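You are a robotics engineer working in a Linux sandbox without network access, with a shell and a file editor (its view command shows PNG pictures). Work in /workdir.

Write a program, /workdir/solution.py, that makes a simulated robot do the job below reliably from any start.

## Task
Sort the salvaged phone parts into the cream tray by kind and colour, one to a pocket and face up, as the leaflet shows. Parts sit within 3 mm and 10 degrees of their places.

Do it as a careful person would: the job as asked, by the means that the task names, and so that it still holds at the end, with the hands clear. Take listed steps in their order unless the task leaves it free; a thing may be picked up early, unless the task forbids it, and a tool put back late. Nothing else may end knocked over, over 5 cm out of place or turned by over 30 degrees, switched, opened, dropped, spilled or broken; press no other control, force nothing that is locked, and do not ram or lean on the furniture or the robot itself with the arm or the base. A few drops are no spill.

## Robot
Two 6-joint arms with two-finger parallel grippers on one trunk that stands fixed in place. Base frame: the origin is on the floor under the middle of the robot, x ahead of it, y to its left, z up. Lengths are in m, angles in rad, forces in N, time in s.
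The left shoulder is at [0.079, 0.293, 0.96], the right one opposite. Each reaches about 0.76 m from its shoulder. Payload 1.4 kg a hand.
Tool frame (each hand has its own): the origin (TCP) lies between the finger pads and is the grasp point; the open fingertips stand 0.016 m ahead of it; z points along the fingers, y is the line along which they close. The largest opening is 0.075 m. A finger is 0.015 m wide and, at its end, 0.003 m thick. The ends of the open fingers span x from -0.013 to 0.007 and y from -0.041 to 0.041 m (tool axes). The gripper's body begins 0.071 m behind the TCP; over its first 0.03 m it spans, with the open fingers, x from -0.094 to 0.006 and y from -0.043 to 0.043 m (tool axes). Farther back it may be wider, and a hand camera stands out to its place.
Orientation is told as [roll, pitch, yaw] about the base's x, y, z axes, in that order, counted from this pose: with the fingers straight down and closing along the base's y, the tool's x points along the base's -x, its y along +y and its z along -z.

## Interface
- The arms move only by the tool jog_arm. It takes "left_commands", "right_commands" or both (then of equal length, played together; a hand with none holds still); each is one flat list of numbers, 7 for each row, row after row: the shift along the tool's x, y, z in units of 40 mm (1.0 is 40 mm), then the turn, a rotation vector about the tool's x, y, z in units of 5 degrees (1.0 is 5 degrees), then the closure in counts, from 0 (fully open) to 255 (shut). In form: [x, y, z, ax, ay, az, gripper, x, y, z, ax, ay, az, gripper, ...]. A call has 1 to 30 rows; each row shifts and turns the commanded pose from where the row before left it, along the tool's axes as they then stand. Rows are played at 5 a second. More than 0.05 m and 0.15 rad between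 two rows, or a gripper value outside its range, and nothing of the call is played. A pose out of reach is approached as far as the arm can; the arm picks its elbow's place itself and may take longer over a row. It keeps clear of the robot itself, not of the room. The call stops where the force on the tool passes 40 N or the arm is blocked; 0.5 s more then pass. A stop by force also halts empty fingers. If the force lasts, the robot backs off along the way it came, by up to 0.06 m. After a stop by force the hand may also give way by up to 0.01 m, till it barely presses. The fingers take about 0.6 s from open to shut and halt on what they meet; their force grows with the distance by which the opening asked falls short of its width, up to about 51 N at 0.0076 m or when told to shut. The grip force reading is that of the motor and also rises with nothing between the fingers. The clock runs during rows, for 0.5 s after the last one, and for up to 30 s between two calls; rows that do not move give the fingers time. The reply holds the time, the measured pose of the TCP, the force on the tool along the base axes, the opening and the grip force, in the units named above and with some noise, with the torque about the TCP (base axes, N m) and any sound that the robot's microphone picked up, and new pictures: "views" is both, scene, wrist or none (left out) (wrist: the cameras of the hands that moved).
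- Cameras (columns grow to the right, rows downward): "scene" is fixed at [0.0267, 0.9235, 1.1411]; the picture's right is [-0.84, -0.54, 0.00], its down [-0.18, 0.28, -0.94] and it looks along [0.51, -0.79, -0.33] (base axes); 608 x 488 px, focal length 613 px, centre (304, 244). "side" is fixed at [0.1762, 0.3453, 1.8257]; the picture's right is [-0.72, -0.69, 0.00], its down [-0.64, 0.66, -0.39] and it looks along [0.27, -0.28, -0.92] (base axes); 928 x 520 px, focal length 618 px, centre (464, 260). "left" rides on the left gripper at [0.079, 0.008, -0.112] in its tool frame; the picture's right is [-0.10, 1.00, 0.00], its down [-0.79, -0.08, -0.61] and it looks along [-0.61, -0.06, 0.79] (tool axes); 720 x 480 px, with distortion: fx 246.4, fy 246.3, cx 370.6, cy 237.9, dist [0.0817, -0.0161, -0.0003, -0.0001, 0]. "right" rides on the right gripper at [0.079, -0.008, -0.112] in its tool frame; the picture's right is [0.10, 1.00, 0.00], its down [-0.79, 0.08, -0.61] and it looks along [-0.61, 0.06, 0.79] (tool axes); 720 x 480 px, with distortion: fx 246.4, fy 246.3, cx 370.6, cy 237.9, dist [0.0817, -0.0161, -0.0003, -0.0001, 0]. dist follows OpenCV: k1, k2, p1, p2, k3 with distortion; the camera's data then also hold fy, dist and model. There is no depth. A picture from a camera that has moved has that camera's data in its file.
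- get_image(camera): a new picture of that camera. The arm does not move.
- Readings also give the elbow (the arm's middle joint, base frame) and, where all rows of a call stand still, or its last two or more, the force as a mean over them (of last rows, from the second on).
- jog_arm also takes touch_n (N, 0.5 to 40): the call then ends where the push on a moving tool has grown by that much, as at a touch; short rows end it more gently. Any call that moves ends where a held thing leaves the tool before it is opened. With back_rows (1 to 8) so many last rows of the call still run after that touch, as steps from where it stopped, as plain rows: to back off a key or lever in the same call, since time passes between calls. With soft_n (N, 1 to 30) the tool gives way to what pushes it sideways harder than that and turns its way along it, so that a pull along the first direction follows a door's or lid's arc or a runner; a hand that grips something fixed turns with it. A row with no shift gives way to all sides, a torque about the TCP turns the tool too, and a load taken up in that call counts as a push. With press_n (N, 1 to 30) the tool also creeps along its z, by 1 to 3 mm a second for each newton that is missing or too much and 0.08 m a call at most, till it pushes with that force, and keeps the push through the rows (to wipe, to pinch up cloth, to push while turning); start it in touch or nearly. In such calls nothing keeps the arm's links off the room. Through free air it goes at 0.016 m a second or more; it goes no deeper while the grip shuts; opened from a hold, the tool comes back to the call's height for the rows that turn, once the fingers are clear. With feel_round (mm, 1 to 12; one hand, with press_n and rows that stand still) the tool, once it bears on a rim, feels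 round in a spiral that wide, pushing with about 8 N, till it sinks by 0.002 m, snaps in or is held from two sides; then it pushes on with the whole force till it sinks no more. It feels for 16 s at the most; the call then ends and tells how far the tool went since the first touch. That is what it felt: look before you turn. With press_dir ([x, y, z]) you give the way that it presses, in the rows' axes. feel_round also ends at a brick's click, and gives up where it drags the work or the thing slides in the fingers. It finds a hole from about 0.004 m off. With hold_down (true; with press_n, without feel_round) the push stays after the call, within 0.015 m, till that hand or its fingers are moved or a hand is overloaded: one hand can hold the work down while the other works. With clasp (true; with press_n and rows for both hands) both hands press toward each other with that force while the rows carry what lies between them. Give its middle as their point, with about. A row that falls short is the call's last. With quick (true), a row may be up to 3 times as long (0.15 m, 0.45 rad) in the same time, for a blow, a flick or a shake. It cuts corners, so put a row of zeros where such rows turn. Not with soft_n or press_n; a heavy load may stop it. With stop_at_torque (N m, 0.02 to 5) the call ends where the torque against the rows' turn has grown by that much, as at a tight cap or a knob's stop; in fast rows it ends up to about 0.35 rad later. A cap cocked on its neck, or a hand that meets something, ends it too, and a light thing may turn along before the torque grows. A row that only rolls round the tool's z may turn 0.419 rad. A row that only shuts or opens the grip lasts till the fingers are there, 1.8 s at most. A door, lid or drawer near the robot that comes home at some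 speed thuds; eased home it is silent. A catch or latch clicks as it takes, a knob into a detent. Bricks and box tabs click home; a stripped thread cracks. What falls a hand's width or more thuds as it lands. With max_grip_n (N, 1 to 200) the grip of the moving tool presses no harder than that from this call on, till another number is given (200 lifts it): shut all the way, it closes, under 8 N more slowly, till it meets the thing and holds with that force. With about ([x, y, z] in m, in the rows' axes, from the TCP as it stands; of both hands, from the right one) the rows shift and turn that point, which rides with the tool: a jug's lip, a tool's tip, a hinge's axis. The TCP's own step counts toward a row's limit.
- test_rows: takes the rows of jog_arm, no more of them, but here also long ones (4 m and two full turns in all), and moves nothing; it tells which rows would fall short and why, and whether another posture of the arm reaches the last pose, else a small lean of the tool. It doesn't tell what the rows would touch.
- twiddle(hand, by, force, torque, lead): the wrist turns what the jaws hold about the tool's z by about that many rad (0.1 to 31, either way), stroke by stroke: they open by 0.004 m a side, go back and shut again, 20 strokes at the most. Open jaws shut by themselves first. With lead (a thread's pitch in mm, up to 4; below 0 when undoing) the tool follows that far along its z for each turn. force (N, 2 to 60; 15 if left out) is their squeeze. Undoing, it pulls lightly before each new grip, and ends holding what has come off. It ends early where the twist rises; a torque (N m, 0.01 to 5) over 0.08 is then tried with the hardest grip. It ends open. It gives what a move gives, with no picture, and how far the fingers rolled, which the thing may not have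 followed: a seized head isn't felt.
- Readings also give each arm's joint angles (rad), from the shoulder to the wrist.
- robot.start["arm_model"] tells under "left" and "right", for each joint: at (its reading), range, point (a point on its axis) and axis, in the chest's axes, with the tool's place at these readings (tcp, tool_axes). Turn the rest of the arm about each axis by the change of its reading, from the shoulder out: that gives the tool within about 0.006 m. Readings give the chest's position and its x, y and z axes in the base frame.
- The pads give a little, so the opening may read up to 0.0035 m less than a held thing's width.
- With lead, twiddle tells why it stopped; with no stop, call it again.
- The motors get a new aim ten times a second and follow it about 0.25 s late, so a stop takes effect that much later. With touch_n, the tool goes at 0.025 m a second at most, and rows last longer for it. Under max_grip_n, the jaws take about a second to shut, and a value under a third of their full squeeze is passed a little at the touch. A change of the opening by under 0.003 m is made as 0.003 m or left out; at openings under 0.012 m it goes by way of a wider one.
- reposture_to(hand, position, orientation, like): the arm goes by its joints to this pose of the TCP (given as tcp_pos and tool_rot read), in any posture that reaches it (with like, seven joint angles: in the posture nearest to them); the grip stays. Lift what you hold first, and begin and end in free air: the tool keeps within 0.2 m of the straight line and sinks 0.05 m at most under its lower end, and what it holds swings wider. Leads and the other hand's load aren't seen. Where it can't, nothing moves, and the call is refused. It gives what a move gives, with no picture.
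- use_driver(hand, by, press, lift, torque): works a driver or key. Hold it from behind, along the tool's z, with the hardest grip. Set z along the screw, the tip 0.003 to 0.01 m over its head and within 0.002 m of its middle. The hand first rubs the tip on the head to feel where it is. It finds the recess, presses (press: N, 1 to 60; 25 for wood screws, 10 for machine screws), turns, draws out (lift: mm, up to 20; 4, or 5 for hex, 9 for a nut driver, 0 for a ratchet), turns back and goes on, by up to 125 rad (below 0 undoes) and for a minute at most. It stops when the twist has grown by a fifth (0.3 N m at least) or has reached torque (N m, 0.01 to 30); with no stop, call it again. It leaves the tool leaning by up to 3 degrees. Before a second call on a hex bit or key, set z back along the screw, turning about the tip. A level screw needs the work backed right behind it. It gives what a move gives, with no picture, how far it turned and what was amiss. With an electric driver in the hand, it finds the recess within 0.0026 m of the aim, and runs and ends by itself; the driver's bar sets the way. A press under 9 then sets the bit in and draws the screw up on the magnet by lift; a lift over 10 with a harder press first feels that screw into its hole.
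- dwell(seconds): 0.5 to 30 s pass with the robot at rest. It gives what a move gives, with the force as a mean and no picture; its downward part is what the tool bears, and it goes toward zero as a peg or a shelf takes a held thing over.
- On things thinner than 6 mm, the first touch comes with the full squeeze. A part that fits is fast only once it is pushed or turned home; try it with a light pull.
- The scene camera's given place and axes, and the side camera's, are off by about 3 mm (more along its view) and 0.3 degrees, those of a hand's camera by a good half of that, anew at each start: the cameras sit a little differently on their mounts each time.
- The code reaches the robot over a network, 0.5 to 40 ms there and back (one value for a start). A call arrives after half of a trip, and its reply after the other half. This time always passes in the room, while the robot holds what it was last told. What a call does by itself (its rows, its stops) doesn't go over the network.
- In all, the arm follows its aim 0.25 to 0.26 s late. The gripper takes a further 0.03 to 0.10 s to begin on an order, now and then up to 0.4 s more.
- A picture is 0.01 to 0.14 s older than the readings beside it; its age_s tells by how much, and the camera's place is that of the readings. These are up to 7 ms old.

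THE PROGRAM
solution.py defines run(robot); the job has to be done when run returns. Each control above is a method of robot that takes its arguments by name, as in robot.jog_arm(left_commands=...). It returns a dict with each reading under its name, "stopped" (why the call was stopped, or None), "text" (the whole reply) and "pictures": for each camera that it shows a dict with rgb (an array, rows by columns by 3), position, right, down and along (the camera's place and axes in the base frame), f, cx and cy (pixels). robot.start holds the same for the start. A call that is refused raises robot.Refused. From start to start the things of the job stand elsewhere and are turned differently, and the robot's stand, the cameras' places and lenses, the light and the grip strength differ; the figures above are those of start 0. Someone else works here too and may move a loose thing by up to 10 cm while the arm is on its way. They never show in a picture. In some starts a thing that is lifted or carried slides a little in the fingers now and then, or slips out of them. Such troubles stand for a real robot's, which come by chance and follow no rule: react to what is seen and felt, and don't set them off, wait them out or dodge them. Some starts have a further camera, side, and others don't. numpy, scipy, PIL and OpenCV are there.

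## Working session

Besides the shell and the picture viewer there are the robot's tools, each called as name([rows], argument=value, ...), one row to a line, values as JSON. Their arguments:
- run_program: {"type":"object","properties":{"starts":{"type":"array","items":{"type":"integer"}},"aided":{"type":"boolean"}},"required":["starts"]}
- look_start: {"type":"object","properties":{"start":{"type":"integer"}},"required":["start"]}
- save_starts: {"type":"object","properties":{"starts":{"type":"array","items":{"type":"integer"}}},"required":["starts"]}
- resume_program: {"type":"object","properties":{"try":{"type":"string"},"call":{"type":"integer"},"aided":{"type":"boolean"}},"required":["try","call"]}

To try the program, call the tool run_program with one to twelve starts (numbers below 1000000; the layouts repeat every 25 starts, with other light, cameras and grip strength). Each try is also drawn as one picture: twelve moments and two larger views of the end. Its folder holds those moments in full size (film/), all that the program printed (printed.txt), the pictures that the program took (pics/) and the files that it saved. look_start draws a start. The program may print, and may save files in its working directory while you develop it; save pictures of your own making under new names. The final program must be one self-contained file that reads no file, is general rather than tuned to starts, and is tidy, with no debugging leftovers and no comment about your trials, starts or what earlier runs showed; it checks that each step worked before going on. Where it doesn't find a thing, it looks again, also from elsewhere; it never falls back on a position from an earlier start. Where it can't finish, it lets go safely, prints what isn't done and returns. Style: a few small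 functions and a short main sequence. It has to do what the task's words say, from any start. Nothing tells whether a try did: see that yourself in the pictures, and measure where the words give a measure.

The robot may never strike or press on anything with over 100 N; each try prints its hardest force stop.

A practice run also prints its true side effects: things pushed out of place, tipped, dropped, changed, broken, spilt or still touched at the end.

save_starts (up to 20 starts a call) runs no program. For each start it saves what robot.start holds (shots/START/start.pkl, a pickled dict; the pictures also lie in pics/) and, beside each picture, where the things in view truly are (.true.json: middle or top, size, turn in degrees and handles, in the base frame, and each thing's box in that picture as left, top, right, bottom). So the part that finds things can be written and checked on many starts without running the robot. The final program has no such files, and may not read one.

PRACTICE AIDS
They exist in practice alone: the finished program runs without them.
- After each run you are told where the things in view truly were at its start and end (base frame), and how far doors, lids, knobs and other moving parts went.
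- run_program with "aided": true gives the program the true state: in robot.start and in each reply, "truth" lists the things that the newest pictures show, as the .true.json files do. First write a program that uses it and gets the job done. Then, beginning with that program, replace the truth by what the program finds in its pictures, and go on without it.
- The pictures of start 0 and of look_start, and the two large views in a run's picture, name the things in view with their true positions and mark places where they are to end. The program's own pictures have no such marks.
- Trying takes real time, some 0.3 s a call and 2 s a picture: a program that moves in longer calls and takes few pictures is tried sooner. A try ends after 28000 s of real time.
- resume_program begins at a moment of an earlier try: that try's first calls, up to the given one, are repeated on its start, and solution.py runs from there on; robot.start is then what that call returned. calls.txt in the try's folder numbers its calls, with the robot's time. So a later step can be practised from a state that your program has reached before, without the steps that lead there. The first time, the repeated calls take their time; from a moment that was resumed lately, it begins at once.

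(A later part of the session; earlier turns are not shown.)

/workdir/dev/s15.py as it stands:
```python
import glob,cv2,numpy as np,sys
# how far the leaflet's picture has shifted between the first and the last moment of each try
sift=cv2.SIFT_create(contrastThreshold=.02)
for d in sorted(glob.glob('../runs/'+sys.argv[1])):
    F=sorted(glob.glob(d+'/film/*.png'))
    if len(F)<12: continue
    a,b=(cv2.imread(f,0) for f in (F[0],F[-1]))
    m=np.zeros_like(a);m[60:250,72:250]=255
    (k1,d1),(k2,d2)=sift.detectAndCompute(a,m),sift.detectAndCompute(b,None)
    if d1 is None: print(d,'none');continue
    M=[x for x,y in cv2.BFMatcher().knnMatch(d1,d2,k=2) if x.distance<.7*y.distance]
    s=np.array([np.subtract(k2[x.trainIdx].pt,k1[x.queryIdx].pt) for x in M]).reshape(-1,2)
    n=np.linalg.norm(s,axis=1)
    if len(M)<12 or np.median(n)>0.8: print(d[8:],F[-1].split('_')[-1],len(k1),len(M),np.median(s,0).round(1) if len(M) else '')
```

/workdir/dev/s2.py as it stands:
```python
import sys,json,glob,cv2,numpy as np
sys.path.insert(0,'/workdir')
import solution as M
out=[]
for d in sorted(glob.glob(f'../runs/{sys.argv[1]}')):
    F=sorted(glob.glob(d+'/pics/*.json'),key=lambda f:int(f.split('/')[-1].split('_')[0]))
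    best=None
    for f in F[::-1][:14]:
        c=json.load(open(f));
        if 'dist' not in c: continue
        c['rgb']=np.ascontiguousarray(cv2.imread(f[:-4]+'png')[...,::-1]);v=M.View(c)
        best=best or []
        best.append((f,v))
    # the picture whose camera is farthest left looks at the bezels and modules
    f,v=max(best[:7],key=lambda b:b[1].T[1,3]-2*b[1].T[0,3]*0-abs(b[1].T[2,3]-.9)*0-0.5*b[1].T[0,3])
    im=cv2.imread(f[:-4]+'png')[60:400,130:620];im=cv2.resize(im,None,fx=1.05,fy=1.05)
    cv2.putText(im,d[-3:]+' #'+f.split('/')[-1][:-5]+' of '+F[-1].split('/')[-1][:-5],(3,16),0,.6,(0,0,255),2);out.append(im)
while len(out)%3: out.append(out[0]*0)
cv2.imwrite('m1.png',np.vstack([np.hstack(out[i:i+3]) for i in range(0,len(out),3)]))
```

run_program(starts=[200,201,202,203,205,206,207,208,209,210,211,254])

```text
start 200: the program ran to its end; ended at 1304 s after 752 calls; force stops 0; side effects: none; picture: runs/056_start200/film.png
truly, at the start (base frame, m): charge port board middle [0.572, -0.244, 0.732], turned 81.0 degrees; charge port board middle [0.637, -0.241, 0.732], turned -103.0 degrees; charge port board middle [0.596, 0.469, 0.732], turned 106.0 degrees; charge port board middle [0.658, 0.474, 0.732], turned 106.0 degrees; charge port board middle [0.609, 0.378, 0.732], turned -79.0 degrees; charge port board middle [0.473, 0.456, 0.732], turned -91.0 degrees; dual sim holder middle [0.504, -0.156, 0.731], turned -89.0 degrees; dual sim holder middle [0.571, -0.152, 0.731], turned 94.0 degrees; dual sim holder middle [0.51, -0.249, 0.731], turned 91.0 degrees; dual sim holder middle [0.415, 0.451, 0.731], turned -105.0 degrees; dual sim holder middle [0.634, -0.148, 0.731], turned -98.0 degrees; dual sim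 holder middle [0.664, 0.383, 0.731], turned 80.0 degrees; camera bezel middle [0.386, -0.163, 0.731], turned -105.0 degrees; camera module middle [0.347, 0.237, 0.724], turned -137.0 degrees; camera bezel middle [0.387, -0.255, 0.731], turned -75.0 degrees; camera module middle [0.349, 0.106, 0.724], turned 101.0 degrees
truly, at the end (base frame, m): charge port board middle [0.577, 0.21, 0.729], turned -91.0 degrees; charge port board middle [0.616, 0.21, 0.729], turned -90.0 degrees; charge port board middle [0.616, 0.11, 0.729], turned -91.0 degrees; charge port board middle [0.578, 0.11, 0.729], turned -91.0 degrees; charge port board middle [0.617, 0.01, 0.729], turned -91.0 degrees; charge port board middle [0.577, 0.01, 0.729], turned -91.0 degrees; dual sim holder middle [0.522, 0.045, 0.728], turned -91.0 degrees; dual sim holder middle [0.522, -0.014, 0.728], turned -89.0 degrees; dual sim holder middle [0.487, 0.046, 0.728], turned -89.0 degrees; dual sim holder middle [0.487, -0.014, 0.728], turned -91.0 degrees; dual sim holder middle [0.452, 0.046, 0.728], turned -89.0 degrees; dual sim holder middle [0.452, -0.014, 0.728], turned -90.0 degrees; camera bezel middle [0.461, 0.152, 0.728], turned -92.0 degrees; camera module middle [0.512, 0.208, 0.731], turned -90.0 degrees; camera bezel middle [0.461, 0.107, 0.728], turned -2.0 degrees; camera module middle [0.461, 0.245, 0.731], turned 87.0 degrees
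Trouble with a red holder: it did not get there.
All parts are in their pockets.

start 201: the program ran to its end; ended at 1452 s after 867 calls; force stops 0; side effects: none; picture: runs/056_start201/film.png
truly, at the start (base frame, m): charge port board middle [0.571, -0.363, 0.732], turned 66.0 degrees; charge port board middle [0.635, -0.377, 0.732], turned -119.0 degrees; charge port board middle [0.545, 0.338, 0.732], turned 100.0 degrees; charge port board middle [0.607, 0.338, 0.732], turned 101.0 degrees; charge port board middle [0.549, 0.246, 0.732], turned -84.0 degrees; charge port board middle [0.422, 0.338, 0.732], turned -96.0 degrees; dual sim holder middle [0.53, -0.259, 0.731], turned -104.0 degrees; dual sim holder middle [0.596, -0.274, 0.731], turned 78.0 degrees; dual sim holder middle [0.511, -0.351, 0.731], turned 75.0 degrees; dual sim holder middle [0.363, 0.338, 0.731], turned -111.0 degrees; dual sim holder middle [0.657, -0.287, 0.731], turned -113.0 degrees; dual sim holder middle [0.605, 0.246, 0.731], turned 75.0 degrees; camera bezel middle [0.415, -0.234, 0.731], turned -121.0 degrees; camera module middle [0.387, 0.188, 0.726], turned -65.0 degrees; camera bezel middle [0.39, -0.323, 0.731], turned -90.0 degrees; camera module middle [0.477, -0.365, 0.727], turned 30.0 degrees
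truly, at the end (base frame, m): charge port board middle [0.616, 0.11, 0.729], turned -91.0 degrees; charge port board middle [0.577, 0.11, 0.729], turned -89.0 degrees; charge port board middle [0.577, 0.01, 0.729], turned -90.0 degrees; charge port board middle [0.616, 0.01, 0.729], turned -90.0 degrees; charge port board middle [0.616, -0.091, 0.729], turned -91.0 degrees; charge port board middle [0.577, -0.09, 0.729], turned -91.0 degrees; dual sim holder middle [0.523, -0.055, 0.728], turned -90.0 degrees; dual sim holder middle [0.523, -0.114, 0.728], turned -90.0 degrees; dual sim holder middle [0.488, -0.055, 0.728], turned -89.0 degrees; dual sim holder middle [0.488, -0.114, 0.728], turned -90.0 degrees; dual sim holder middle [0.452, -0.056, 0.728], turned -93.0 degrees; dual sim holder middle [0.452, -0.115, 0.728], turned -88.0 degrees; camera bezel middle [0.461, 0.052, 0.728], turned -89.0 degrees; camera module middle [0.512, 0.145, 0.731], turned -92.0 degrees; camera bezel middle [0.462, 0.007, 0.728], turned -92.0 degrees; camera module middle [0.461, 0.108, 0.731], turned 92.0 degrees
Trouble with a blue board: it is not there.
Trouble with a yellow holder: the hand did not settle.
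Trouble with a purple holder: it did not get there.
Trouble with a module: the hand did not settle.
All parts are in their pockets.

start 202: the program ran to its end; ended at 1409 s after 795 calls; force stops 0; side effects: none; picture: runs/056_start202/film.png
truly, at the start (base frame, m): charge port board middle [0.53, -0.329, 0.732], turned 84.0 degrees; charge port board middle [0.595, -0.323, 0.732], turned -101.0 degrees; charge port board middle [0.532, 0.406, 0.732], turned 99.0 degrees; charge port board middle [0.595, 0.404, 0.732], turned 100.0 degrees; charge port board middle [0.534, 0.314, 0.732], turned -85.0 degrees; charge port board middle [0.409, 0.408, 0.732], turned -97.0 degrees; dual sim holder middle [0.459, -0.243, 0.731], turned -87.0 degrees; dual sim holder middle [0.526, -0.237, 0.731], turned 96.0 degrees; dual sim holder middle [0.469, -0.336, 0.731], turned 93.0 degrees; dual sim holder middle [0.351, 0.409, 0.731], turned -112.0 degrees; dual sim holder middle [0.588, -0.231, 0.731], turned -95.0 degrees; dual sim holder middle [0.59, 0.312, 0.731], turned 74.0 degrees; camera bezel middle [0.342, -0.254, 0.731], turned -103.0 degrees; camera module middle [0.458, 0.478, 0.724], turned 172.0 degrees; camera bezel middle [0.345, -0.346, 0.731], turned -73.0 degrees; camera module middle [0.388, -0.396, 0.726], turned 177.0 degrees
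truly, at the end (base frame, m): charge port board middle [0.527, 0.16, 0.729], turned -89.0 degrees; charge port board middle [0.566, 0.16, 0.729], turned -91.0 degrees; charge port board middle [0.527, 0.06, 0.729], turned -89.0 degrees; charge port board middle [0.566, 0.06, 0.729], turned -90.0 degrees; charge port board middle [0.566, -0.041, 0.729], turned -90.0 degrees; charge port board middle [0.528, -0.041, 0.729], turned -91.0 degrees; dual sim holder middle [0.472, -0.005, 0.728], turned -87.0 degrees; dual sim holder middle [0.472, -0.064, 0.728], turned -91.0 degrees; dual sim holder middle [0.437, -0.005, 0.728], turned -87.0 degrees; dual sim holder middle [0.436, -0.064, 0.728], turned -91.0 degrees; dual sim holder middle [0.402, -0.006, 0.728], turned -90.0 degrees; dual sim holder middle [0.402, -0.064, 0.728], turned -90.0 degrees; camera bezel middle [0.412, 0.103, 0.728], turned -2.0 degrees; camera module middle [0.411, 0.158, 0.731], turned -180.0 degrees; camera bezel middle [0.412, 0.057, 0.728], turned 0.0 degrees; camera module middle [0.411, 0.196, 0.731], turned 0.0 degrees
All parts are in their pockets.

start 203: the program ran to its end; ended at 1455 s after 785 calls; force stops 0; side effects: none; picture: runs/056_start203/film.png
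truly, at the start (base frame, m): charge port board middle [0.569, -0.235, 0.732], turned 81.0 degrees; charge port board middle [0.634, -0.232, 0.732], turned -103.0 degrees; charge port board middle [0.597, 0.449, 0.732], turned 95.0 degrees; charge port board middle [0.659, 0.443, 0.732], turned 96.0 degrees; charge port board middle [0.593, 0.357, 0.732], turned -89.0 degrees; charge port board middle [0.474, 0.459, 0.732], turned -101.0 degrees; dual sim holder middle [0.501, -0.146, 0.731], turned -89.0 degrees; dual sim holder middle [0.568, -0.143, 0.731], turned 94.0 degrees; dual sim holder middle [0.507, -0.24, 0.731], turned 91.0 degrees; dual sim holder middle [0.416, 0.465, 0.731], turned -116.0 degrees; dual sim holder middle [0.631, -0.139, 0.731], turned -98.0 degrees; dual sim holder middle [0.648, 0.352, 0.731], turned 70.0 degrees; camera bezel middle [0.383, -0.153, 0.731], turned -105.0 degrees; camera module middle [0.356, 0.113, 0.724], turned -147.0 degrees; camera bezel middle [0.384, -0.245, 0.731], turned -75.0 degrees; camera module middle [0.515, -0.339, 0.724], turned 147.0 degrees
truly, at the end (base frame, m): charge port board middle [0.576, 0.21, 0.729], turned -91.0 degrees; charge port board middle [0.616, 0.21, 0.729], turned -90.0 degrees; charge port board middle [0.578, 0.11, 0.729], turned -89.0 degrees; charge port board middle [0.615, 0.11, 0.729], turned -89.0 degrees; charge port board middle [0.616, 0.01, 0.729], turned -92.0 degrees; charge port board middle [0.578, 0.01, 0.729], turned -89.0 degrees; dual sim holder middle [0.522, 0.045, 0.728], turned -90.0 degrees; dual sim holder middle [0.522, -0.015, 0.728], turned -88.0 degrees; dual sim holder middle [0.487, 0.045, 0.728], turned -88.0 degrees; dual sim holder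 middle [0.487, -0.014, 0.728], turned -89.0 degrees; dual sim holder middle [0.452, 0.044, 0.728], turned -89.0 degrees; dual sim holder middle [0.451, -0.015, 0.728], turned -91.0 degrees; camera bezel middle [0.461, 0.153, 0.728], turned -90.0 degrees; camera module middle [0.512, 0.245, 0.731], turned 179.0 degrees; camera bezel middle [0.462, 0.107, 0.728], turned -93.0 degrees; camera module middle [0.46, 0.208, 0.731], turned -90.0 degrees
Trouble with a green board: it did not get there.
Trouble with a module: it slipped.
All parts are in their pockets.

start 205: the program ran to its end; ended at 1254 s after 717 calls; force stops 0; side effects: none; picture: runs/056_start205/film.png
truly, at the start (base frame, m): charge port board middle [0.554, -0.275, 0.732], turned 77.0 degrees; charge port board middle [0.619, -0.276, 0.732], turned -107.0 degrees; charge port board middle [0.566, 0.428, 0.732], turned 102.0 degrees; charge port board middle [0.629, 0.429, 0.732], turned 102.0 degrees; charge port board middle [0.572, 0.336, 0.732], turned -83.0 degrees; charge port board middle [0.443, 0.425, 0.732], turned -95.0 degrees; dual sim holder middle [0.492, -0.182, 0.731], turned -93.0 degrees; dual sim holder middle [0.56, -0.183, 0.731], turned 90.0 degrees; dual sim holder middle [0.492, -0.276, 0.731], turned 87.0 degrees; dual sim holder middle [0.385, 0.424, 0.731], turned -110.0 degrees; dual sim holder middle [0.623, -0.184, 0.731], turned -102.0 degrees; dual sim holder middle [0.628, 0.337, 0.731], turned 76.0 degrees; camera bezel middle [0.375, -0.181, 0.731], turned -109.0 degrees; camera module middle [0.551, 0.394, 0.727], turned 122.0 degrees; camera bezel middle [0.369, -0.273, 0.731], turned -79.0 degrees; camera module middle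 [0.295, -0.002, 0.724], turned -12.0 degrees
truly, at the end (base frame, m): charge port board middle [0.566, 0.159, 0.729], turned -90.0 degrees; charge port board middle [0.527, 0.16, 0.729], turned -90.0 degrees; charge port board middle [0.567, 0.059, 0.729], turned -90.0 degrees; charge port board middle [0.526, 0.059, 0.729], turned -91.0 degrees; charge port board middle [0.566, -0.041, 0.729], turned -92.0 degrees; charge port board middle [0.527, -0.041, 0.729], turned -91.0 degrees; dual sim holder middle [0.473, -0.005, 0.728], turned -89.0 degrees; dual sim holder middle [0.473, -0.064, 0.728], turned -89.0 degrees; dual sim holder middle [0.438, -0.006, 0.728], turned -89.0 degrees; dual sim holder middle [0.438, -0.065, 0.728], turned -90.0 degrees; dual sim holder middle [0.401, -0.005, 0.728], turned -90.0 degrees; dual sim holder middle [0.402, -0.064, 0.728], turned -91.0 degrees; camera bezel middle [0.412, 0.102, 0.728], turned 1.0 degrees; camera module middle [0.412, 0.194, 0.731], turned 90.0 degrees; camera bezel middle [0.41, 0.056, 0.728], turned -91.0 degrees; camera module middle [0.462, 0.157, 0.731], turned 90.0 degrees
Trouble with a yellow holder: it did not get there.
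Trouble with a purple holder: it did not get there.
Trouble with a purple holder: it is not there.
All parts are in their pockets.

start 206: the program ran to its end; ended at 1140 s after 635 calls; force stops 0; side effects: none; picture: runs/056_start206/film.png
truly, at the start (base frame, m): charge port board middle [0.566, -0.267, 0.732], turned 67.0 degrees; charge port board middle [0.629, -0.28, 0.732], turned -118.0 degrees; charge port board middle [0.598, 0.448, 0.732], turned 96.0 degrees; charge port board middle [0.66, 0.443, 0.732], turned 97.0 degrees; charge port board middle [0.595, 0.356, 0.732], turned -88.0 degrees; charge port board middle [0.475, 0.456, 0.732], turned -100.0 degrees; dual sim holder middle [0.522, -0.164, 0.731], turned -103.0 degrees; dual sim holder middle [0.588, -0.177, 0.731], turned 80.0 degrees; dual sim holder middle [0.505, -0.256, 0.731], turned 76.0 degrees; dual sim holder middle [0.417, 0.461, 0.731], turned -115.0 degrees; dual sim holder middle [0.65, -0.189, 0.731], turned -112.0 degrees; dual sim holder middle [0.651, 0.351, 0.731], turned 70.0 degrees; camera bezel middle [0.406, -0.141, 0.731], turned -119.0 degrees; camera module middle [0.496, 0.399, 0.727], turned 82.0 degrees; camera bezel middle [0.384, -0.231, 0.731], turned -89.0 degrees; camera module middle [0.564, -0.129, 0.727], turned 147.0 degrees
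truly, at the end (base frame, m): charge port board middle [0.616, 0.21, 0.729], turned -88.0 degrees; charge port board middle [0.577, 0.21, 0.729], turned -90.0 degrees; charge port board middle [0.576, 0.11, 0.729], turned -90.0 degrees; charge port board middle [0.616, 0.11, 0.729], turned -90.0 degrees; charge port board middle [0.617, 0.009, 0.729], turned -94.0 degrees; charge port board middle [0.578, 0.01, 0.729], turned -93.0 degrees; dual sim holder middle [0.521, 0.045, 0.728], turned -90.0 degrees; dual sim holder middle [0.521, -0.014, 0.728], turned -90.0 degrees; dual sim holder middle [0.488, 0.045, 0.728], turned -90.0 degrees; dual sim holder middle [0.487, -0.014, 0.728], turned -90.0 degrees; dual sim holder middle [0.452, 0.044, 0.728], turned -91.0 degrees; dual sim holder middle [0.452, -0.014, 0.728], turned -90.0 degrees; camera bezel middle [0.462, 0.153, 0.728], turned -92.0 degrees; camera module middle [0.462, 0.245, 0.731], turned 90.0 degrees; camera bezel middle [0.461, 0.107, 0.728], turned 1.0 degrees; camera module middle [0.46, 0.207, 0.731], turned 180.0 degrees
All parts are in their pockets.

start 207: the program ran to its end; ended at 1302 s after 743 calls; force stops 0; side effects: none; picture: runs/056_start207/film.png
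truly, at the start (base frame, m): charge port board middle [0.541, -0.246, 0.732], turned 85.0 degrees; charge port board middle [0.605, -0.238, 0.732], turned -100.0 degrees; charge port board middle [0.531, 0.472, 0.732], turned 99.0 degrees; charge port board middle [0.594, 0.47, 0.732], turned 99.0 degrees; charge port board middle [0.533, 0.38, 0.732], turned -86.0 degrees; charge port board middle [0.408, 0.475, 0.732], turned -98.0 degrees; dual sim holder middle [0.467, -0.161, 0.731], turned -85.0 degrees; dual sim holder middle [0.534, -0.154, 0.731], turned 98.0 degrees; dual sim holder middle [0.48, -0.254, 0.731], turned 94.0 degrees; dual sim holder middle [0.35, 0.476, 0.731], turned -112.0 degrees; dual sim holder middle [0.596, -0.146, 0.731], turned -94.0 degrees; dual sim holder middle [0.589, 0.378, 0.731], turned 73.0 degrees; camera bezel middle [0.35, -0.176, 0.731], turned -101.0 degrees; camera module middle [0.642, 0.491, 0.724], turned -105.0 degrees; camera bezel middle [0.357, -0.268, 0.731], turned -71.0 degrees; camera module middle [0.627, -0.049, 0.724], turned 23.0 degrees
truly, at the end (base frame, m): charge port board middle [0.527, 0.21, 0.729], turned -90.0 degrees; charge port board middle [0.566, 0.21, 0.729], turned -91.0 degrees; charge port board middle [0.528, 0.11, 0.729], turned -91.0 degrees; charge port board middle [0.566, 0.11, 0.729], turned -90.0 degrees; charge port board middle [0.567, 0.01, 0.729], turned -90.0 degrees; charge port board middle [0.528, 0.011, 0.729], turned -88.0 degrees; dual sim holder middle [0.473, 0.045, 0.728], turned -89.0 degrees; dual sim holder middle [0.473, -0.014, 0.728], turned -90.0 degrees; dual sim holder middle [0.438, 0.045, 0.728], turned -88.0 degrees; dual sim holder middle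 [0.438, -0.014, 0.728], turned -90.0 degrees; dual sim holder middle [0.402, 0.044, 0.728], turned -88.0 degrees; dual sim holder middle [0.403, -0.014, 0.728], turned -90.0 degrees; camera bezel middle [0.412, 0.152, 0.728], turned 0.0 degrees; camera module middle [0.411, 0.206, 0.731], turned 179.0 degrees; camera bezel middle [0.411, 0.107, 0.728], turned 2.0 degrees; camera module middle [0.462, 0.207, 0.731], turned 92.0 degrees
Trouble with a module: the fingers missed it.
Trouble with a module: it slipped.
All parts are in their pockets.

start 208: the program ran to its end; ended at 1389 s after 808 calls; force stops 0; side effects: none; picture: runs/056_start208/film.png
truly, at the start (base frame, m): charge port board middle [0.55, -0.395, 0.732], turned 83.0 degrees; charge port board middle [0.615, -0.39, 0.732], turned -102.0 degrees; charge port board middle [0.523, 0.302, 0.732], turned 100.0 degrees; charge port board middle [0.586, 0.301, 0.732], turned 100.0 degrees; charge port board middle [0.527, 0.21, 0.732], turned -85.0 degrees; charge port board middle [0.4, 0.302, 0.732], turned -97.0 degrees; dual sim holder middle [0.48, -0.308, 0.731], turned -87.0 degrees; dual sim holder middle [0.547, -0.303, 0.731], turned 95.0 degrees; dual sim holder middle [0.489, -0.401, 0.731], turned 92.0 degrees; dual sim holder middle [0.342, 0.303, 0.731], turned -111.0 degrees; dual sim holder middle [0.61, -0.298, 0.731], turned -96.0 degrees; dual sim holder middle [0.583, 0.209, 0.731], turned 74.0 degrees; camera bezel middle [0.363, -0.317, 0.731], turned -104.0 degrees; camera module middle [0.66, 0.223, 0.724], turned 132.0 degrees; camera bezel middle [0.365, -0.409, 0.731], turned -73.0 degrees; camera module middle [0.65, -0.174, 0.724],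 turned -100.0 degrees
truly, at the end (base frame, m): charge port board middle [0.527, 0.059, 0.729], turned -89.0 degrees; charge port board middle [0.566, 0.06, 0.729], turned -89.0 degrees; charge port board middle [0.527, -0.04, 0.729], turned -89.0 degrees; charge port board middle [0.566, -0.041, 0.729], turned -90.0 degrees; charge port board middle [0.566, -0.141, 0.729], turned -89.0 degrees; charge port board middle [0.527, -0.14, 0.729], turned -90.0 degrees; dual sim holder middle [0.472, -0.105, 0.728], turned -87.0 degrees; dual sim holder middle [0.472, -0.165, 0.728], turned -91.0 degrees; dual sim holder middle [0.437, -0.105, 0.728], turned -91.0 degrees; dual sim holder middle [0.437, -0.164, 0.728], turned -90.0 degrees; dual sim holder middle [0.401, -0.106, 0.728], turned -89.0 degrees; dual sim holder middle [0.401, -0.165, 0.728], turned -90.0 degrees; camera bezel middle [0.411, 0.003, 0.728], turned -91.0 degrees; camera module middle [0.462, 0.094, 0.731], turned 179.0 degrees; camera bezel middle [0.41, -0.043, 0.728], turned -90.0 degrees; camera module middle [0.461, 0.057, 0.731], turned 91.0 degrees
Trouble with a blue board: it is not there.
Trouble with a module: the fingers missed it.
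All parts are in their pockets.

start 209: the program ran to its end; ended at 1288 s after 741 calls; force stops 0; side effects: none; picture: runs/056_start209/film.png
truly, at the start (base frame, m): charge port board middle [0.543, -0.336, 0.732], turned 79.0 degrees; charge port board middle [0.608, -0.336, 0.732], turned -106.0 degrees; charge port board middle [0.543, 0.4, 0.732], turned 99.0 degrees; charge port board middle [0.605, 0.398, 0.732], turned 99.0 degrees; charge port board middle [0.545, 0.308, 0.732], turned -86.0 degrees; charge port board middle [0.42, 0.403, 0.732], turned -98.0 degrees; dual sim holder middle [0.479, -0.244, 0.731], turned -91.0 degrees; dual sim holder middle [0.547, -0.244, 0.731], turned 92.0 degrees; dual sim holder middle [0.482, -0.338, 0.731], turned 88.0 degrees; dual sim holder middle [0.361, 0.404, 0.731], turned -112.0 degrees; dual sim holder middle [0.609, -0.243, 0.731], turned -100.0 degrees; dual sim holder middle [0.601, 0.306, 0.731], turned 73.0 degrees; camera bezel middle [0.361, -0.247, 0.731], turned -107.0 degrees; camera module middle [0.587, 0.416, 0.73], turned 162.0 degrees; camera bezel middle [0.358, -0.339, 0.731], turned -77.0 degrees; camera module middle [0.357, -0.203, 0.727], turned -132.0 degrees
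truly, at the end (base frame, m): charge port board middle [0.566, 0.16, 0.729], turned -90.0 degrees; charge port board middle [0.527, 0.16, 0.729], turned -91.0 degrees; charge port board middle [0.527, 0.06, 0.729], turned -89.0 degrees; charge port board middle [0.565, 0.06, 0.729], turned -91.0 degrees; charge port board middle [0.566, -0.04, 0.729], turned -89.0 degrees; charge port board middle [0.527, -0.041, 0.729], turned -88.0 degrees; dual sim holder middle [0.473, -0.005, 0.728], turned -90.0 degrees; dual sim holder middle [0.471, -0.065, 0.728], turned -89.0 degrees; dual sim holder middle [0.437, -0.006, 0.728], turned -90.0 degrees; dual sim holder middle [0.436, -0.065, 0.728], turned -91.0 degrees; dual sim holder middle [0.402, -0.004, 0.728], turned -89.0 degrees; dual sim holder middle [0.401, -0.064, 0.728], turned -92.0 degrees; camera bezel middle [0.41, 0.103, 0.728], turned 90.0 degrees; camera module middle [0.462, 0.157, 0.731], turned 0.0 degrees; camera bezel middle [0.41, 0.057, 0.728], turned -90.0 degrees; camera bezel middle [0.461, 0.103, 0.728], turned -90.0 degrees
Trouble with a module: it is not where it was put.
All parts are in their pockets.

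start 210: the program ran to its end; ended at 1361 s after 785 calls; force stops 0; side effects: none; picture: runs/056_start210/film.png
truly, at the start (base frame, m): charge port board middle [0.565, -0.362, 0.732], turned 75.0 degrees; charge port board middle [0.63, -0.367, 0.732], turned -110.0 degrees; charge port board middle [0.569, 0.361, 0.732], turned 101.0 degrees; charge port board middle [0.632, 0.361, 0.732], turned 101.0 degrees; charge port board middle [0.574, 0.269, 0.732], turned -84.0 degrees; charge port board middle [0.446, 0.36, 0.732], turned -96.0 degrees; dual sim holder middle [0.508, -0.267, 0.731], turned -95.0 degrees; dual sim holder middle [0.575, -0.271, 0.731], turned 87.0 degrees; dual sim holder middle [0.503, -0.36, 0.731], turned 84.0 degrees; dual sim holder middle [0.388, 0.362, 0.736], turned -115.0 degrees; dual sim holder middle [0.637, -0.274, 0.731], turned -104.0 degrees; dual sim holder middle [0.63, 0.269, 0.731], turned 75.0 degrees; camera bezel middle [0.39, -0.26, 0.731], turned -111.0 degrees; camera module middle [0.343, 0.089, 0.724], turned 174.0 degrees; camera bezel middle [0.38, -0.352, 0.731], turned -81.0 degrees; camera module middle [0.673, -0.376, 0.726], turned 111.0 degrees
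truly, at the end (base frame, m): charge port board middle [0.617, 0.11, 0.729], turned -91.0 degrees; charge port board middle [0.577, 0.11, 0.729], turned -91.0 degrees; charge port board middle [0.577, 0.01, 0.729], turned -90.0 degrees; charge port board middle [0.617, 0.01, 0.729], turned -91.0 degrees; charge port board middle [0.616, -0.091, 0.729], turned -90.0 degrees; charge port board middle [0.577, -0.09, 0.729], turned -90.0 degrees; dual sim holder middle [0.522, -0.055, 0.728], turned -91.0 degrees; dual sim holder middle [0.522, -0.114, 0.728], turned -89.0 degrees; dual sim holder middle [0.487, -0.055, 0.728], turned -93.0 degrees; dual sim holder middle [0.487, -0.115, 0.728], turned -89.0 degrees; dual sim holder middle [0.452, -0.055, 0.728], turned -89.0 degrees; dual sim holder middle [0.452, -0.115, 0.728], turned -90.0 degrees; camera bezel middle [0.462, 0.053, 0.728], turned -180.0 degrees; camera module middle [0.512, 0.107, 0.731], turned -180.0 degrees; camera bezel middle [0.461, 0.007, 0.728], turned -1.0 degrees; camera module middle [0.461, 0.107, 0.731], turned 179.0 degrees
Trouble with a bezel: the hand did not settle.
Trouble with a bezel: the hand did not settle.
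Trouble with a module: the fingers missed it.
All parts are in their pockets.

start 211: the program ran to its end; ended at 1229 s after 727 calls; force stops 0; side effects: none; picture: runs/056_start211/film.png
truly, at the start (base frame, m): charge port board middle [0.502, -0.194, 0.732], turned 82.0 degrees; charge port board middle [0.567, -0.19, 0.732], turned -102.0 degrees; charge port board middle [0.545, 0.506, 0.732], turned 102.0 degrees; charge port board middle [0.608, 0.508, 0.732], turned 103.0 degrees; charge port board middle [0.552, 0.415, 0.732], turned -82.0 degrees; charge port board middle [0.422, 0.502, 0.732], turned -95.0 degrees; dual sim holder middle [0.433, -0.106, 0.731], turned -88.0 degrees; dual sim holder middle [0.5, -0.102, 0.731], turned 95.0 degrees; dual sim holder middle [0.441, -0.199, 0.731], turned 91.0 degrees; dual sim holder middle [0.364, 0.501, 0.731], turned -109.0 degrees; dual sim holder middle [0.563, -0.097, 0.731], turned -97.0 degrees; dual sim holder middle [0.608, 0.416, 0.731], turned 76.0 degrees; camera bezel middle [0.315, -0.115, 0.731], turned -104.0 degrees; camera module middle [0.283, 0.218, 0.724], turned 26.0 degrees; camera bezel middle [0.317, -0.207, 0.731], turned -74.0 degrees; camera module middle [0.289, -0.113, 0.734], turned 22.0 degrees
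truly, at the end (base frame, m): charge port board middle [0.528, 0.26, 0.729], turned -90.0 degrees; charge port board middle [0.567, 0.26, 0.729], turned -90.0 degrees; charge port board middle [0.566, 0.159, 0.729], turned -92.0 degrees; charge port board middle [0.528, 0.159, 0.729], turned -92.0 degrees; charge port board middle [0.567, 0.06, 0.729], turned -89.0 degrees; charge port board middle [0.527, 0.059, 0.729], turned -90.0 degrees; dual sim holder middle [0.471, 0.036, 0.728], turned -91.0 degrees; dual sim holder middle [0.472, 0.095, 0.728], turned -92.0 degrees; dual sim holder middle [0.437, 0.095, 0.728], turned -90.0 degrees; dual sim holder middle [0.437, 0.036, 0.728], turned -92.0 degrees; dual sim holder middle [0.401, 0.095, 0.728], turned -91.0 degrees; dual sim holder middle [0.402, 0.036, 0.728], turned -91.0 degrees; camera bezel middle [0.412, 0.203, 0.728], turned -89.0 degrees; camera module middle [0.461, 0.256, 0.731], turned 90.0 degrees; camera bezel middle [0.411, 0.157, 0.728], turned 0.0 degrees; camera module middle [0.411, 0.257, 0.731], turned 88.0 degrees
Trouble with a blue board: it is not there.
Trouble with a yellow holder: it is in its pocket after all.
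All parts are in their pockets.

start 254: the program ran to its end; ended at 1428 s after 779 calls; force stops 0; side effects: none; picture: runs/056_start254/film.png
truly, at the start (base frame, m): charge port board middle [0.492, -0.302, 0.732], turned 78.0 degrees; charge port board middle [0.557, -0.303, 0.732], turned -107.0 degrees; charge port board middle [0.545, 0.417, 0.732], turned 102.0 degrees; charge port board middle [0.608, 0.419, 0.732], turned 103.0 degrees; charge port board middle [0.553, 0.326, 0.732], turned -82.0 degrees; charge port board middle [0.422, 0.412, 0.732], turned -94.0 degrees; dual sim holder middle [0.43, -0.21, 0.731], turned -92.0 degrees; dual sim holder middle [0.497, -0.21, 0.731], turned 91.0 degrees; dual sim holder middle [0.43, -0.303, 0.731], turned 87.0 degrees; dual sim holder middle [0.364, 0.41, 0.731], turned -109.0 degrees; dual sim holder middle [0.56, -0.21, 0.731], turned -101.0 degrees; dual sim holder middle [0.609, 0.327, 0.731], turned 77.0 degrees; camera bezel middle [0.312, -0.21, 0.731], turned -108.0 degrees; camera module middle [0.259, 0.433, 0.724], turned 19.0 degrees; camera bezel middle [0.307, -0.301, 0.731], turned -78.0 degrees; camera module middle [0.715, -0.222, 0.724], turned 130.0 degrees
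truly, at the end (base frame, m): charge port board middle [0.528, 0.16, 0.729], turned -90.0 degrees; charge port board middle [0.565, 0.16, 0.729], turned -89.0 degrees; charge port board middle [0.566, 0.059, 0.729], turned -91.0 degrees; charge port board middle [0.528, 0.06, 0.729], turned -88.0 degrees; charge port board middle [0.565, -0.04, 0.729], turned -91.0 degrees; charge port board middle [0.527, -0.041, 0.729], turned -92.0 degrees; dual sim holder middle [0.472, -0.064, 0.728], turned -92.0 degrees; dual sim holder middle [0.473, -0.005, 0.728], turned -91.0 degrees; dual sim holder middle [0.437, -0.004, 0.728], turned -90.0 degrees; dual sim holder middle [0.437, -0.064, 0.728], turned -89.0 degrees; dual sim holder middle [0.403, -0.005, 0.728], turned -90.0 degrees; dual sim holder middle [0.402, -0.065, 0.728], turned -92.0 degrees; camera bezel middle [0.411, 0.103, 0.728], turned 92.0 degrees; camera module middle [0.412, 0.194, 0.731], turned -90.0 degrees; camera bezel middle [0.411, 0.057, 0.728], turned 1.0 degrees; camera module middle [0.411, 0.158, 0.731], turned 179.0 degrees
Trouble with a red holder: it is not there.
Trouble with a red holder: it is in its pocket after all.
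All parts are in their pockets.
```

```bash
cd /workdir/dev; cat s3.py | head -30; python s3.py '056*'; python s15.py '056*'; python s2.py '056*'; cp m1.png m_056_end.png
```

```text
import sys,json,glob,cv2,numpy as np
sys.path.insert(0,'/workdir')
import solution as M
# top-down map of the bezel and module pockets from the last pictures of each try, with the pockets' places marked
out=[]
for d in sorted(sum((glob.glob(f'../runs/{a}') for a in sys.argv[1:]),[])):
    F=sorted(glob.glob(d+'/pics/*left.json'),key=lambda f:int(f.split('/')[-1].split('_')[0]))
    best=[]
    for f in F[::-1][:8]:
        c=json.load(open(f));c['rgb']=np.ascontiguousarray(cv2.imread(f[:-4]+'png')[...,::-1]);v=M.View(c)
        dark=cv2.GaussianBlur(c['rgb'],(0,0),2)
        L=np.vstack([M.placed(p.T,p.edges[::3]) for p in M.POCKETS])
        best.append((f,v))
    f,v=min(best[:6],key=lambda b:b[1].T[0,3]-.5*b[1].T[1,3]+3*abs(b[1].T[1,0]**2-1))
    im=cv2.imread(f[:-4]+'png')[20:300,150:600];im=cv2.resize(im,None,fx=1.15,fy=1.15)
    cv2.putText(im,d[-3:]+' #'+f.split('/')[-1][:-5],(3,16),0,.6,(0,0,255),2);out.append(im)
while len(out)%3: out.append(out[0]*0)
cv2.imwrite('m1.png',np.vstack([np.hstack(out[i:i+3]) for i in range(0,len(out),3)]))
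056_start202 1409s.png 148 10 [-1.6 26. ]
```

View /workdir/dev/m_056_end.png

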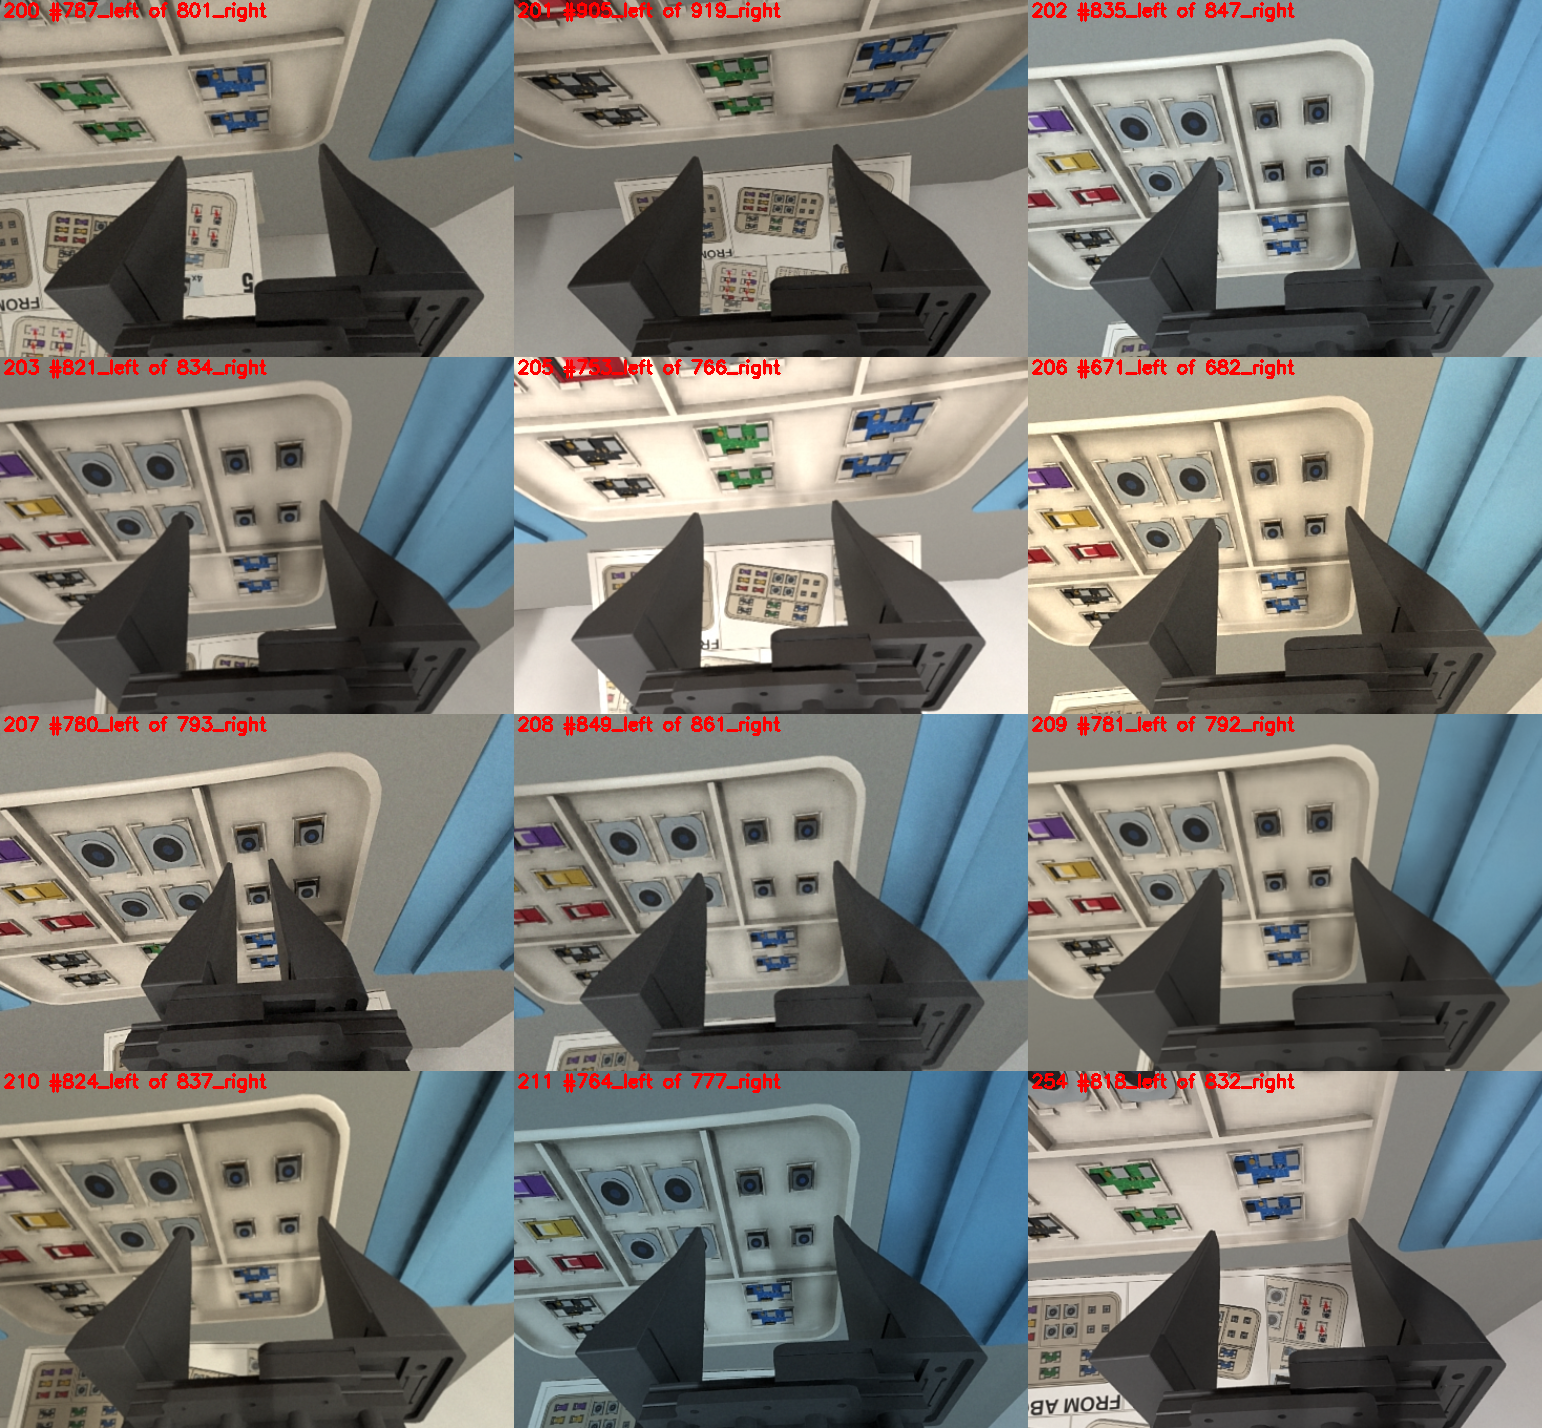

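```bash
cd /workdir/dev; cat s15.py s16.py s2.py; ls ../runs/056_start202/film; python s3.py '056*'; cp m1.png m_056_close.png; python s16.py 056_start202 056_start254 056_start208 056_start207; cp m1.png m_056_fl.png
```

```text
import glob,cv2,numpy as np,sys
# how far the leaflet's picture has shifted between the first and the last moment of each try
sift=cv2.SIFT_create(contrastThreshold=.02)
for d in sorted(glob.glob('../runs/'+sys.argv[1])):
    F=sorted(glob.glob(d+'/film/*.png'))
    if len(F)<12: continue
    a,b=(cv2.imread(f,0) for f in (F[0],F[-1]))
    m=np.zeros_like(a);m[60:250,72:250]=255
    (k1,d1),(k2,d2)=sift.detectAndCompute(a,m),sift.detectAndCompute(b,None)
    if d1 is None: print(d,'none');continue
    M=[x for x,y in cv2.BFMatcher().knnMatch(d1,d2,k=2) if x.distance<.7*y.distance]
    s=np.array([np.subtract(k2[x.trainIdx].pt,k1[x.queryIdx].pt) for x in M]).reshape(-1,2)
    n=np.linalg.norm(s,axis=1)
    if len(M)<12 or np.median(n)>0.8: print(d[8:],F[-1].split('_')[-1],len(k1),len(M),np.median(s,0).round(1) if len(M) else '')
import glob,cv2,numpy as np,sys
out=[]
for r in sys.argv[1:]:
    F=sorted(glob.glob(f'../runs/{r}/film/*.png'))
    a,b=(cv2.imread(f)[40:330,71:420] for f in (F[0],F[-1]));im=np.hstack([a,b]);cv2.putText(im,r,(3,16),0,.6,(0,0,255),2);out.append(im)
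while len(out)%2: out.append(out[0]*0)
cv2.imwrite('m1.png',np.vstack([np.hstack(out[i:i+2]) for i in range(0,len(out),2)]))
import sys,json,glob,cv2,numpy as np
sys.path.insert(0,'/workdir')
import solution as M
out=[]
for d in sorted(glob.glob(f'../runs/{sys.argv[1]}')):
    F=sorted(glob.glob(d+'/pics/*.json'),key=lambda f:int(f.split('/')[-1].split('_')[0]))
    best=None
    for f in F[::-1][:14]:
        c=json.load(open(f));
        if 'dist' not in c: continue
        c['rgb']=np.ascontiguousarray(cv2.imread(f[:-4]+'png')[...,::-1]);v=M.View(c)
        best=best or []
        best.append((f,v))
    # the picture whose camera is farthest left looks at the bezels and modules
    f,v=max(best[:7],key=lambda b:b[1].T[1,3]-2*b[1].T[0,3]*0-abs(b[1].T[2,3]-.9)*0-0.5*b[1].T[0,3])
    im=cv2.imread(f[:-4]+'png')[60:400,130:620];im=cv2.resize(im,None,fx=1.05,fy=1.05)
    cv2.putText(im,d[-3:]+' #'+f.split('/')[-1][:-5]+' of '+F[-1].split('/')[-1][:-5],(3,16),0,.6,(0,0,255),2);out.append(im)
while len(out)%3: out.append(out[0]*0)
cv2.imwrite('m1.png',np.vstack([np.hstack(out[i:i+3]) for i in range(0,len(out),3)]))
00_0s.png
01_70s.png
02_96s.png
03_177s.png
04_249s.png
05_361s.png
06_447s.png
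07_621s.png
08_855s.png
09_1117s.png
10_1240s.png
11_1409s.png
```

View /workdir/dev/m_056_fl.png

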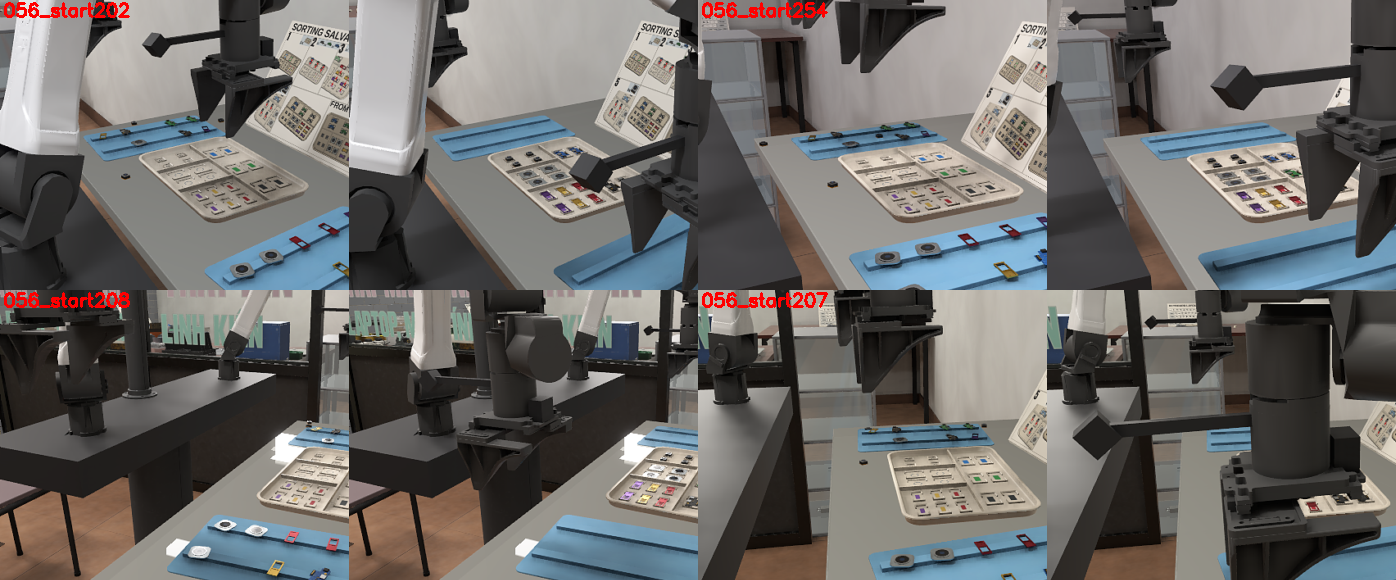

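View /workdir/dev/m_056_close.png

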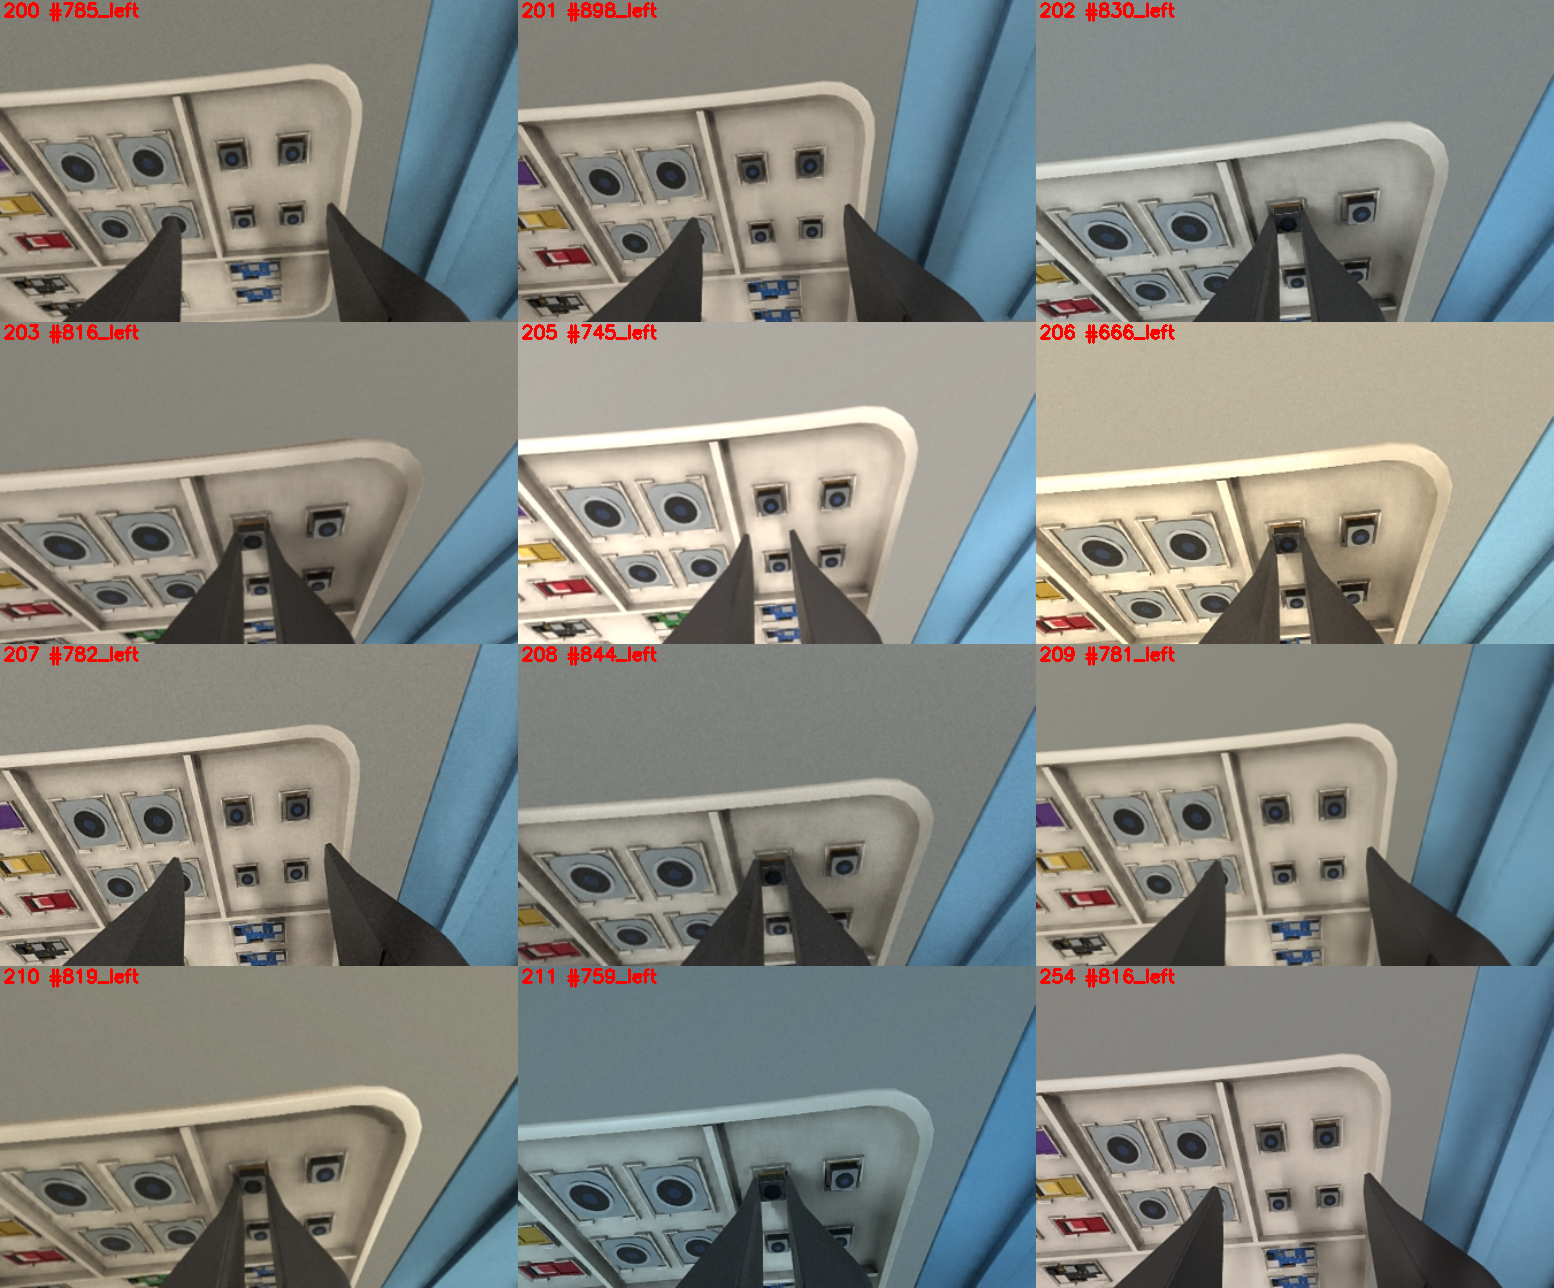

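```bash
cd /workdir/dev; cat > s24.py <<'E'
import glob,cv2,numpy as np,sys
# first frame, last frame and their difference, whole
out=[]
for d in sorted(glob.glob('../runs/'+sys.argv[1])):
    F=sorted(glob.glob(d+'/film/*.png'))
    a,b=(cv2.imread(f) for f in (F[0],F[-1]))
    im=cv2.resize(np.hstack([a,b,np.clip(cv2.absdiff(a,b).astype(int)*3,0,255).astype(np.uint8)]),(960,int(320*a.shape[0]/a.shape[1])),interpolation=cv2.INTER_AREA)
    cv2.putText(im,d[-3:],(3,16),0,.6,(0,0,255),2);out.append(im)
print(a.shape)
while len(out)%2: out.append(out[0]*0)
cv2.imwrite('m1.png',np.vstack([np.hstack(out[i:i+2]) for i in range(0,len(out),2)]))
E
python s24.py '056*'
```

```text
(400, 640, 3)
```

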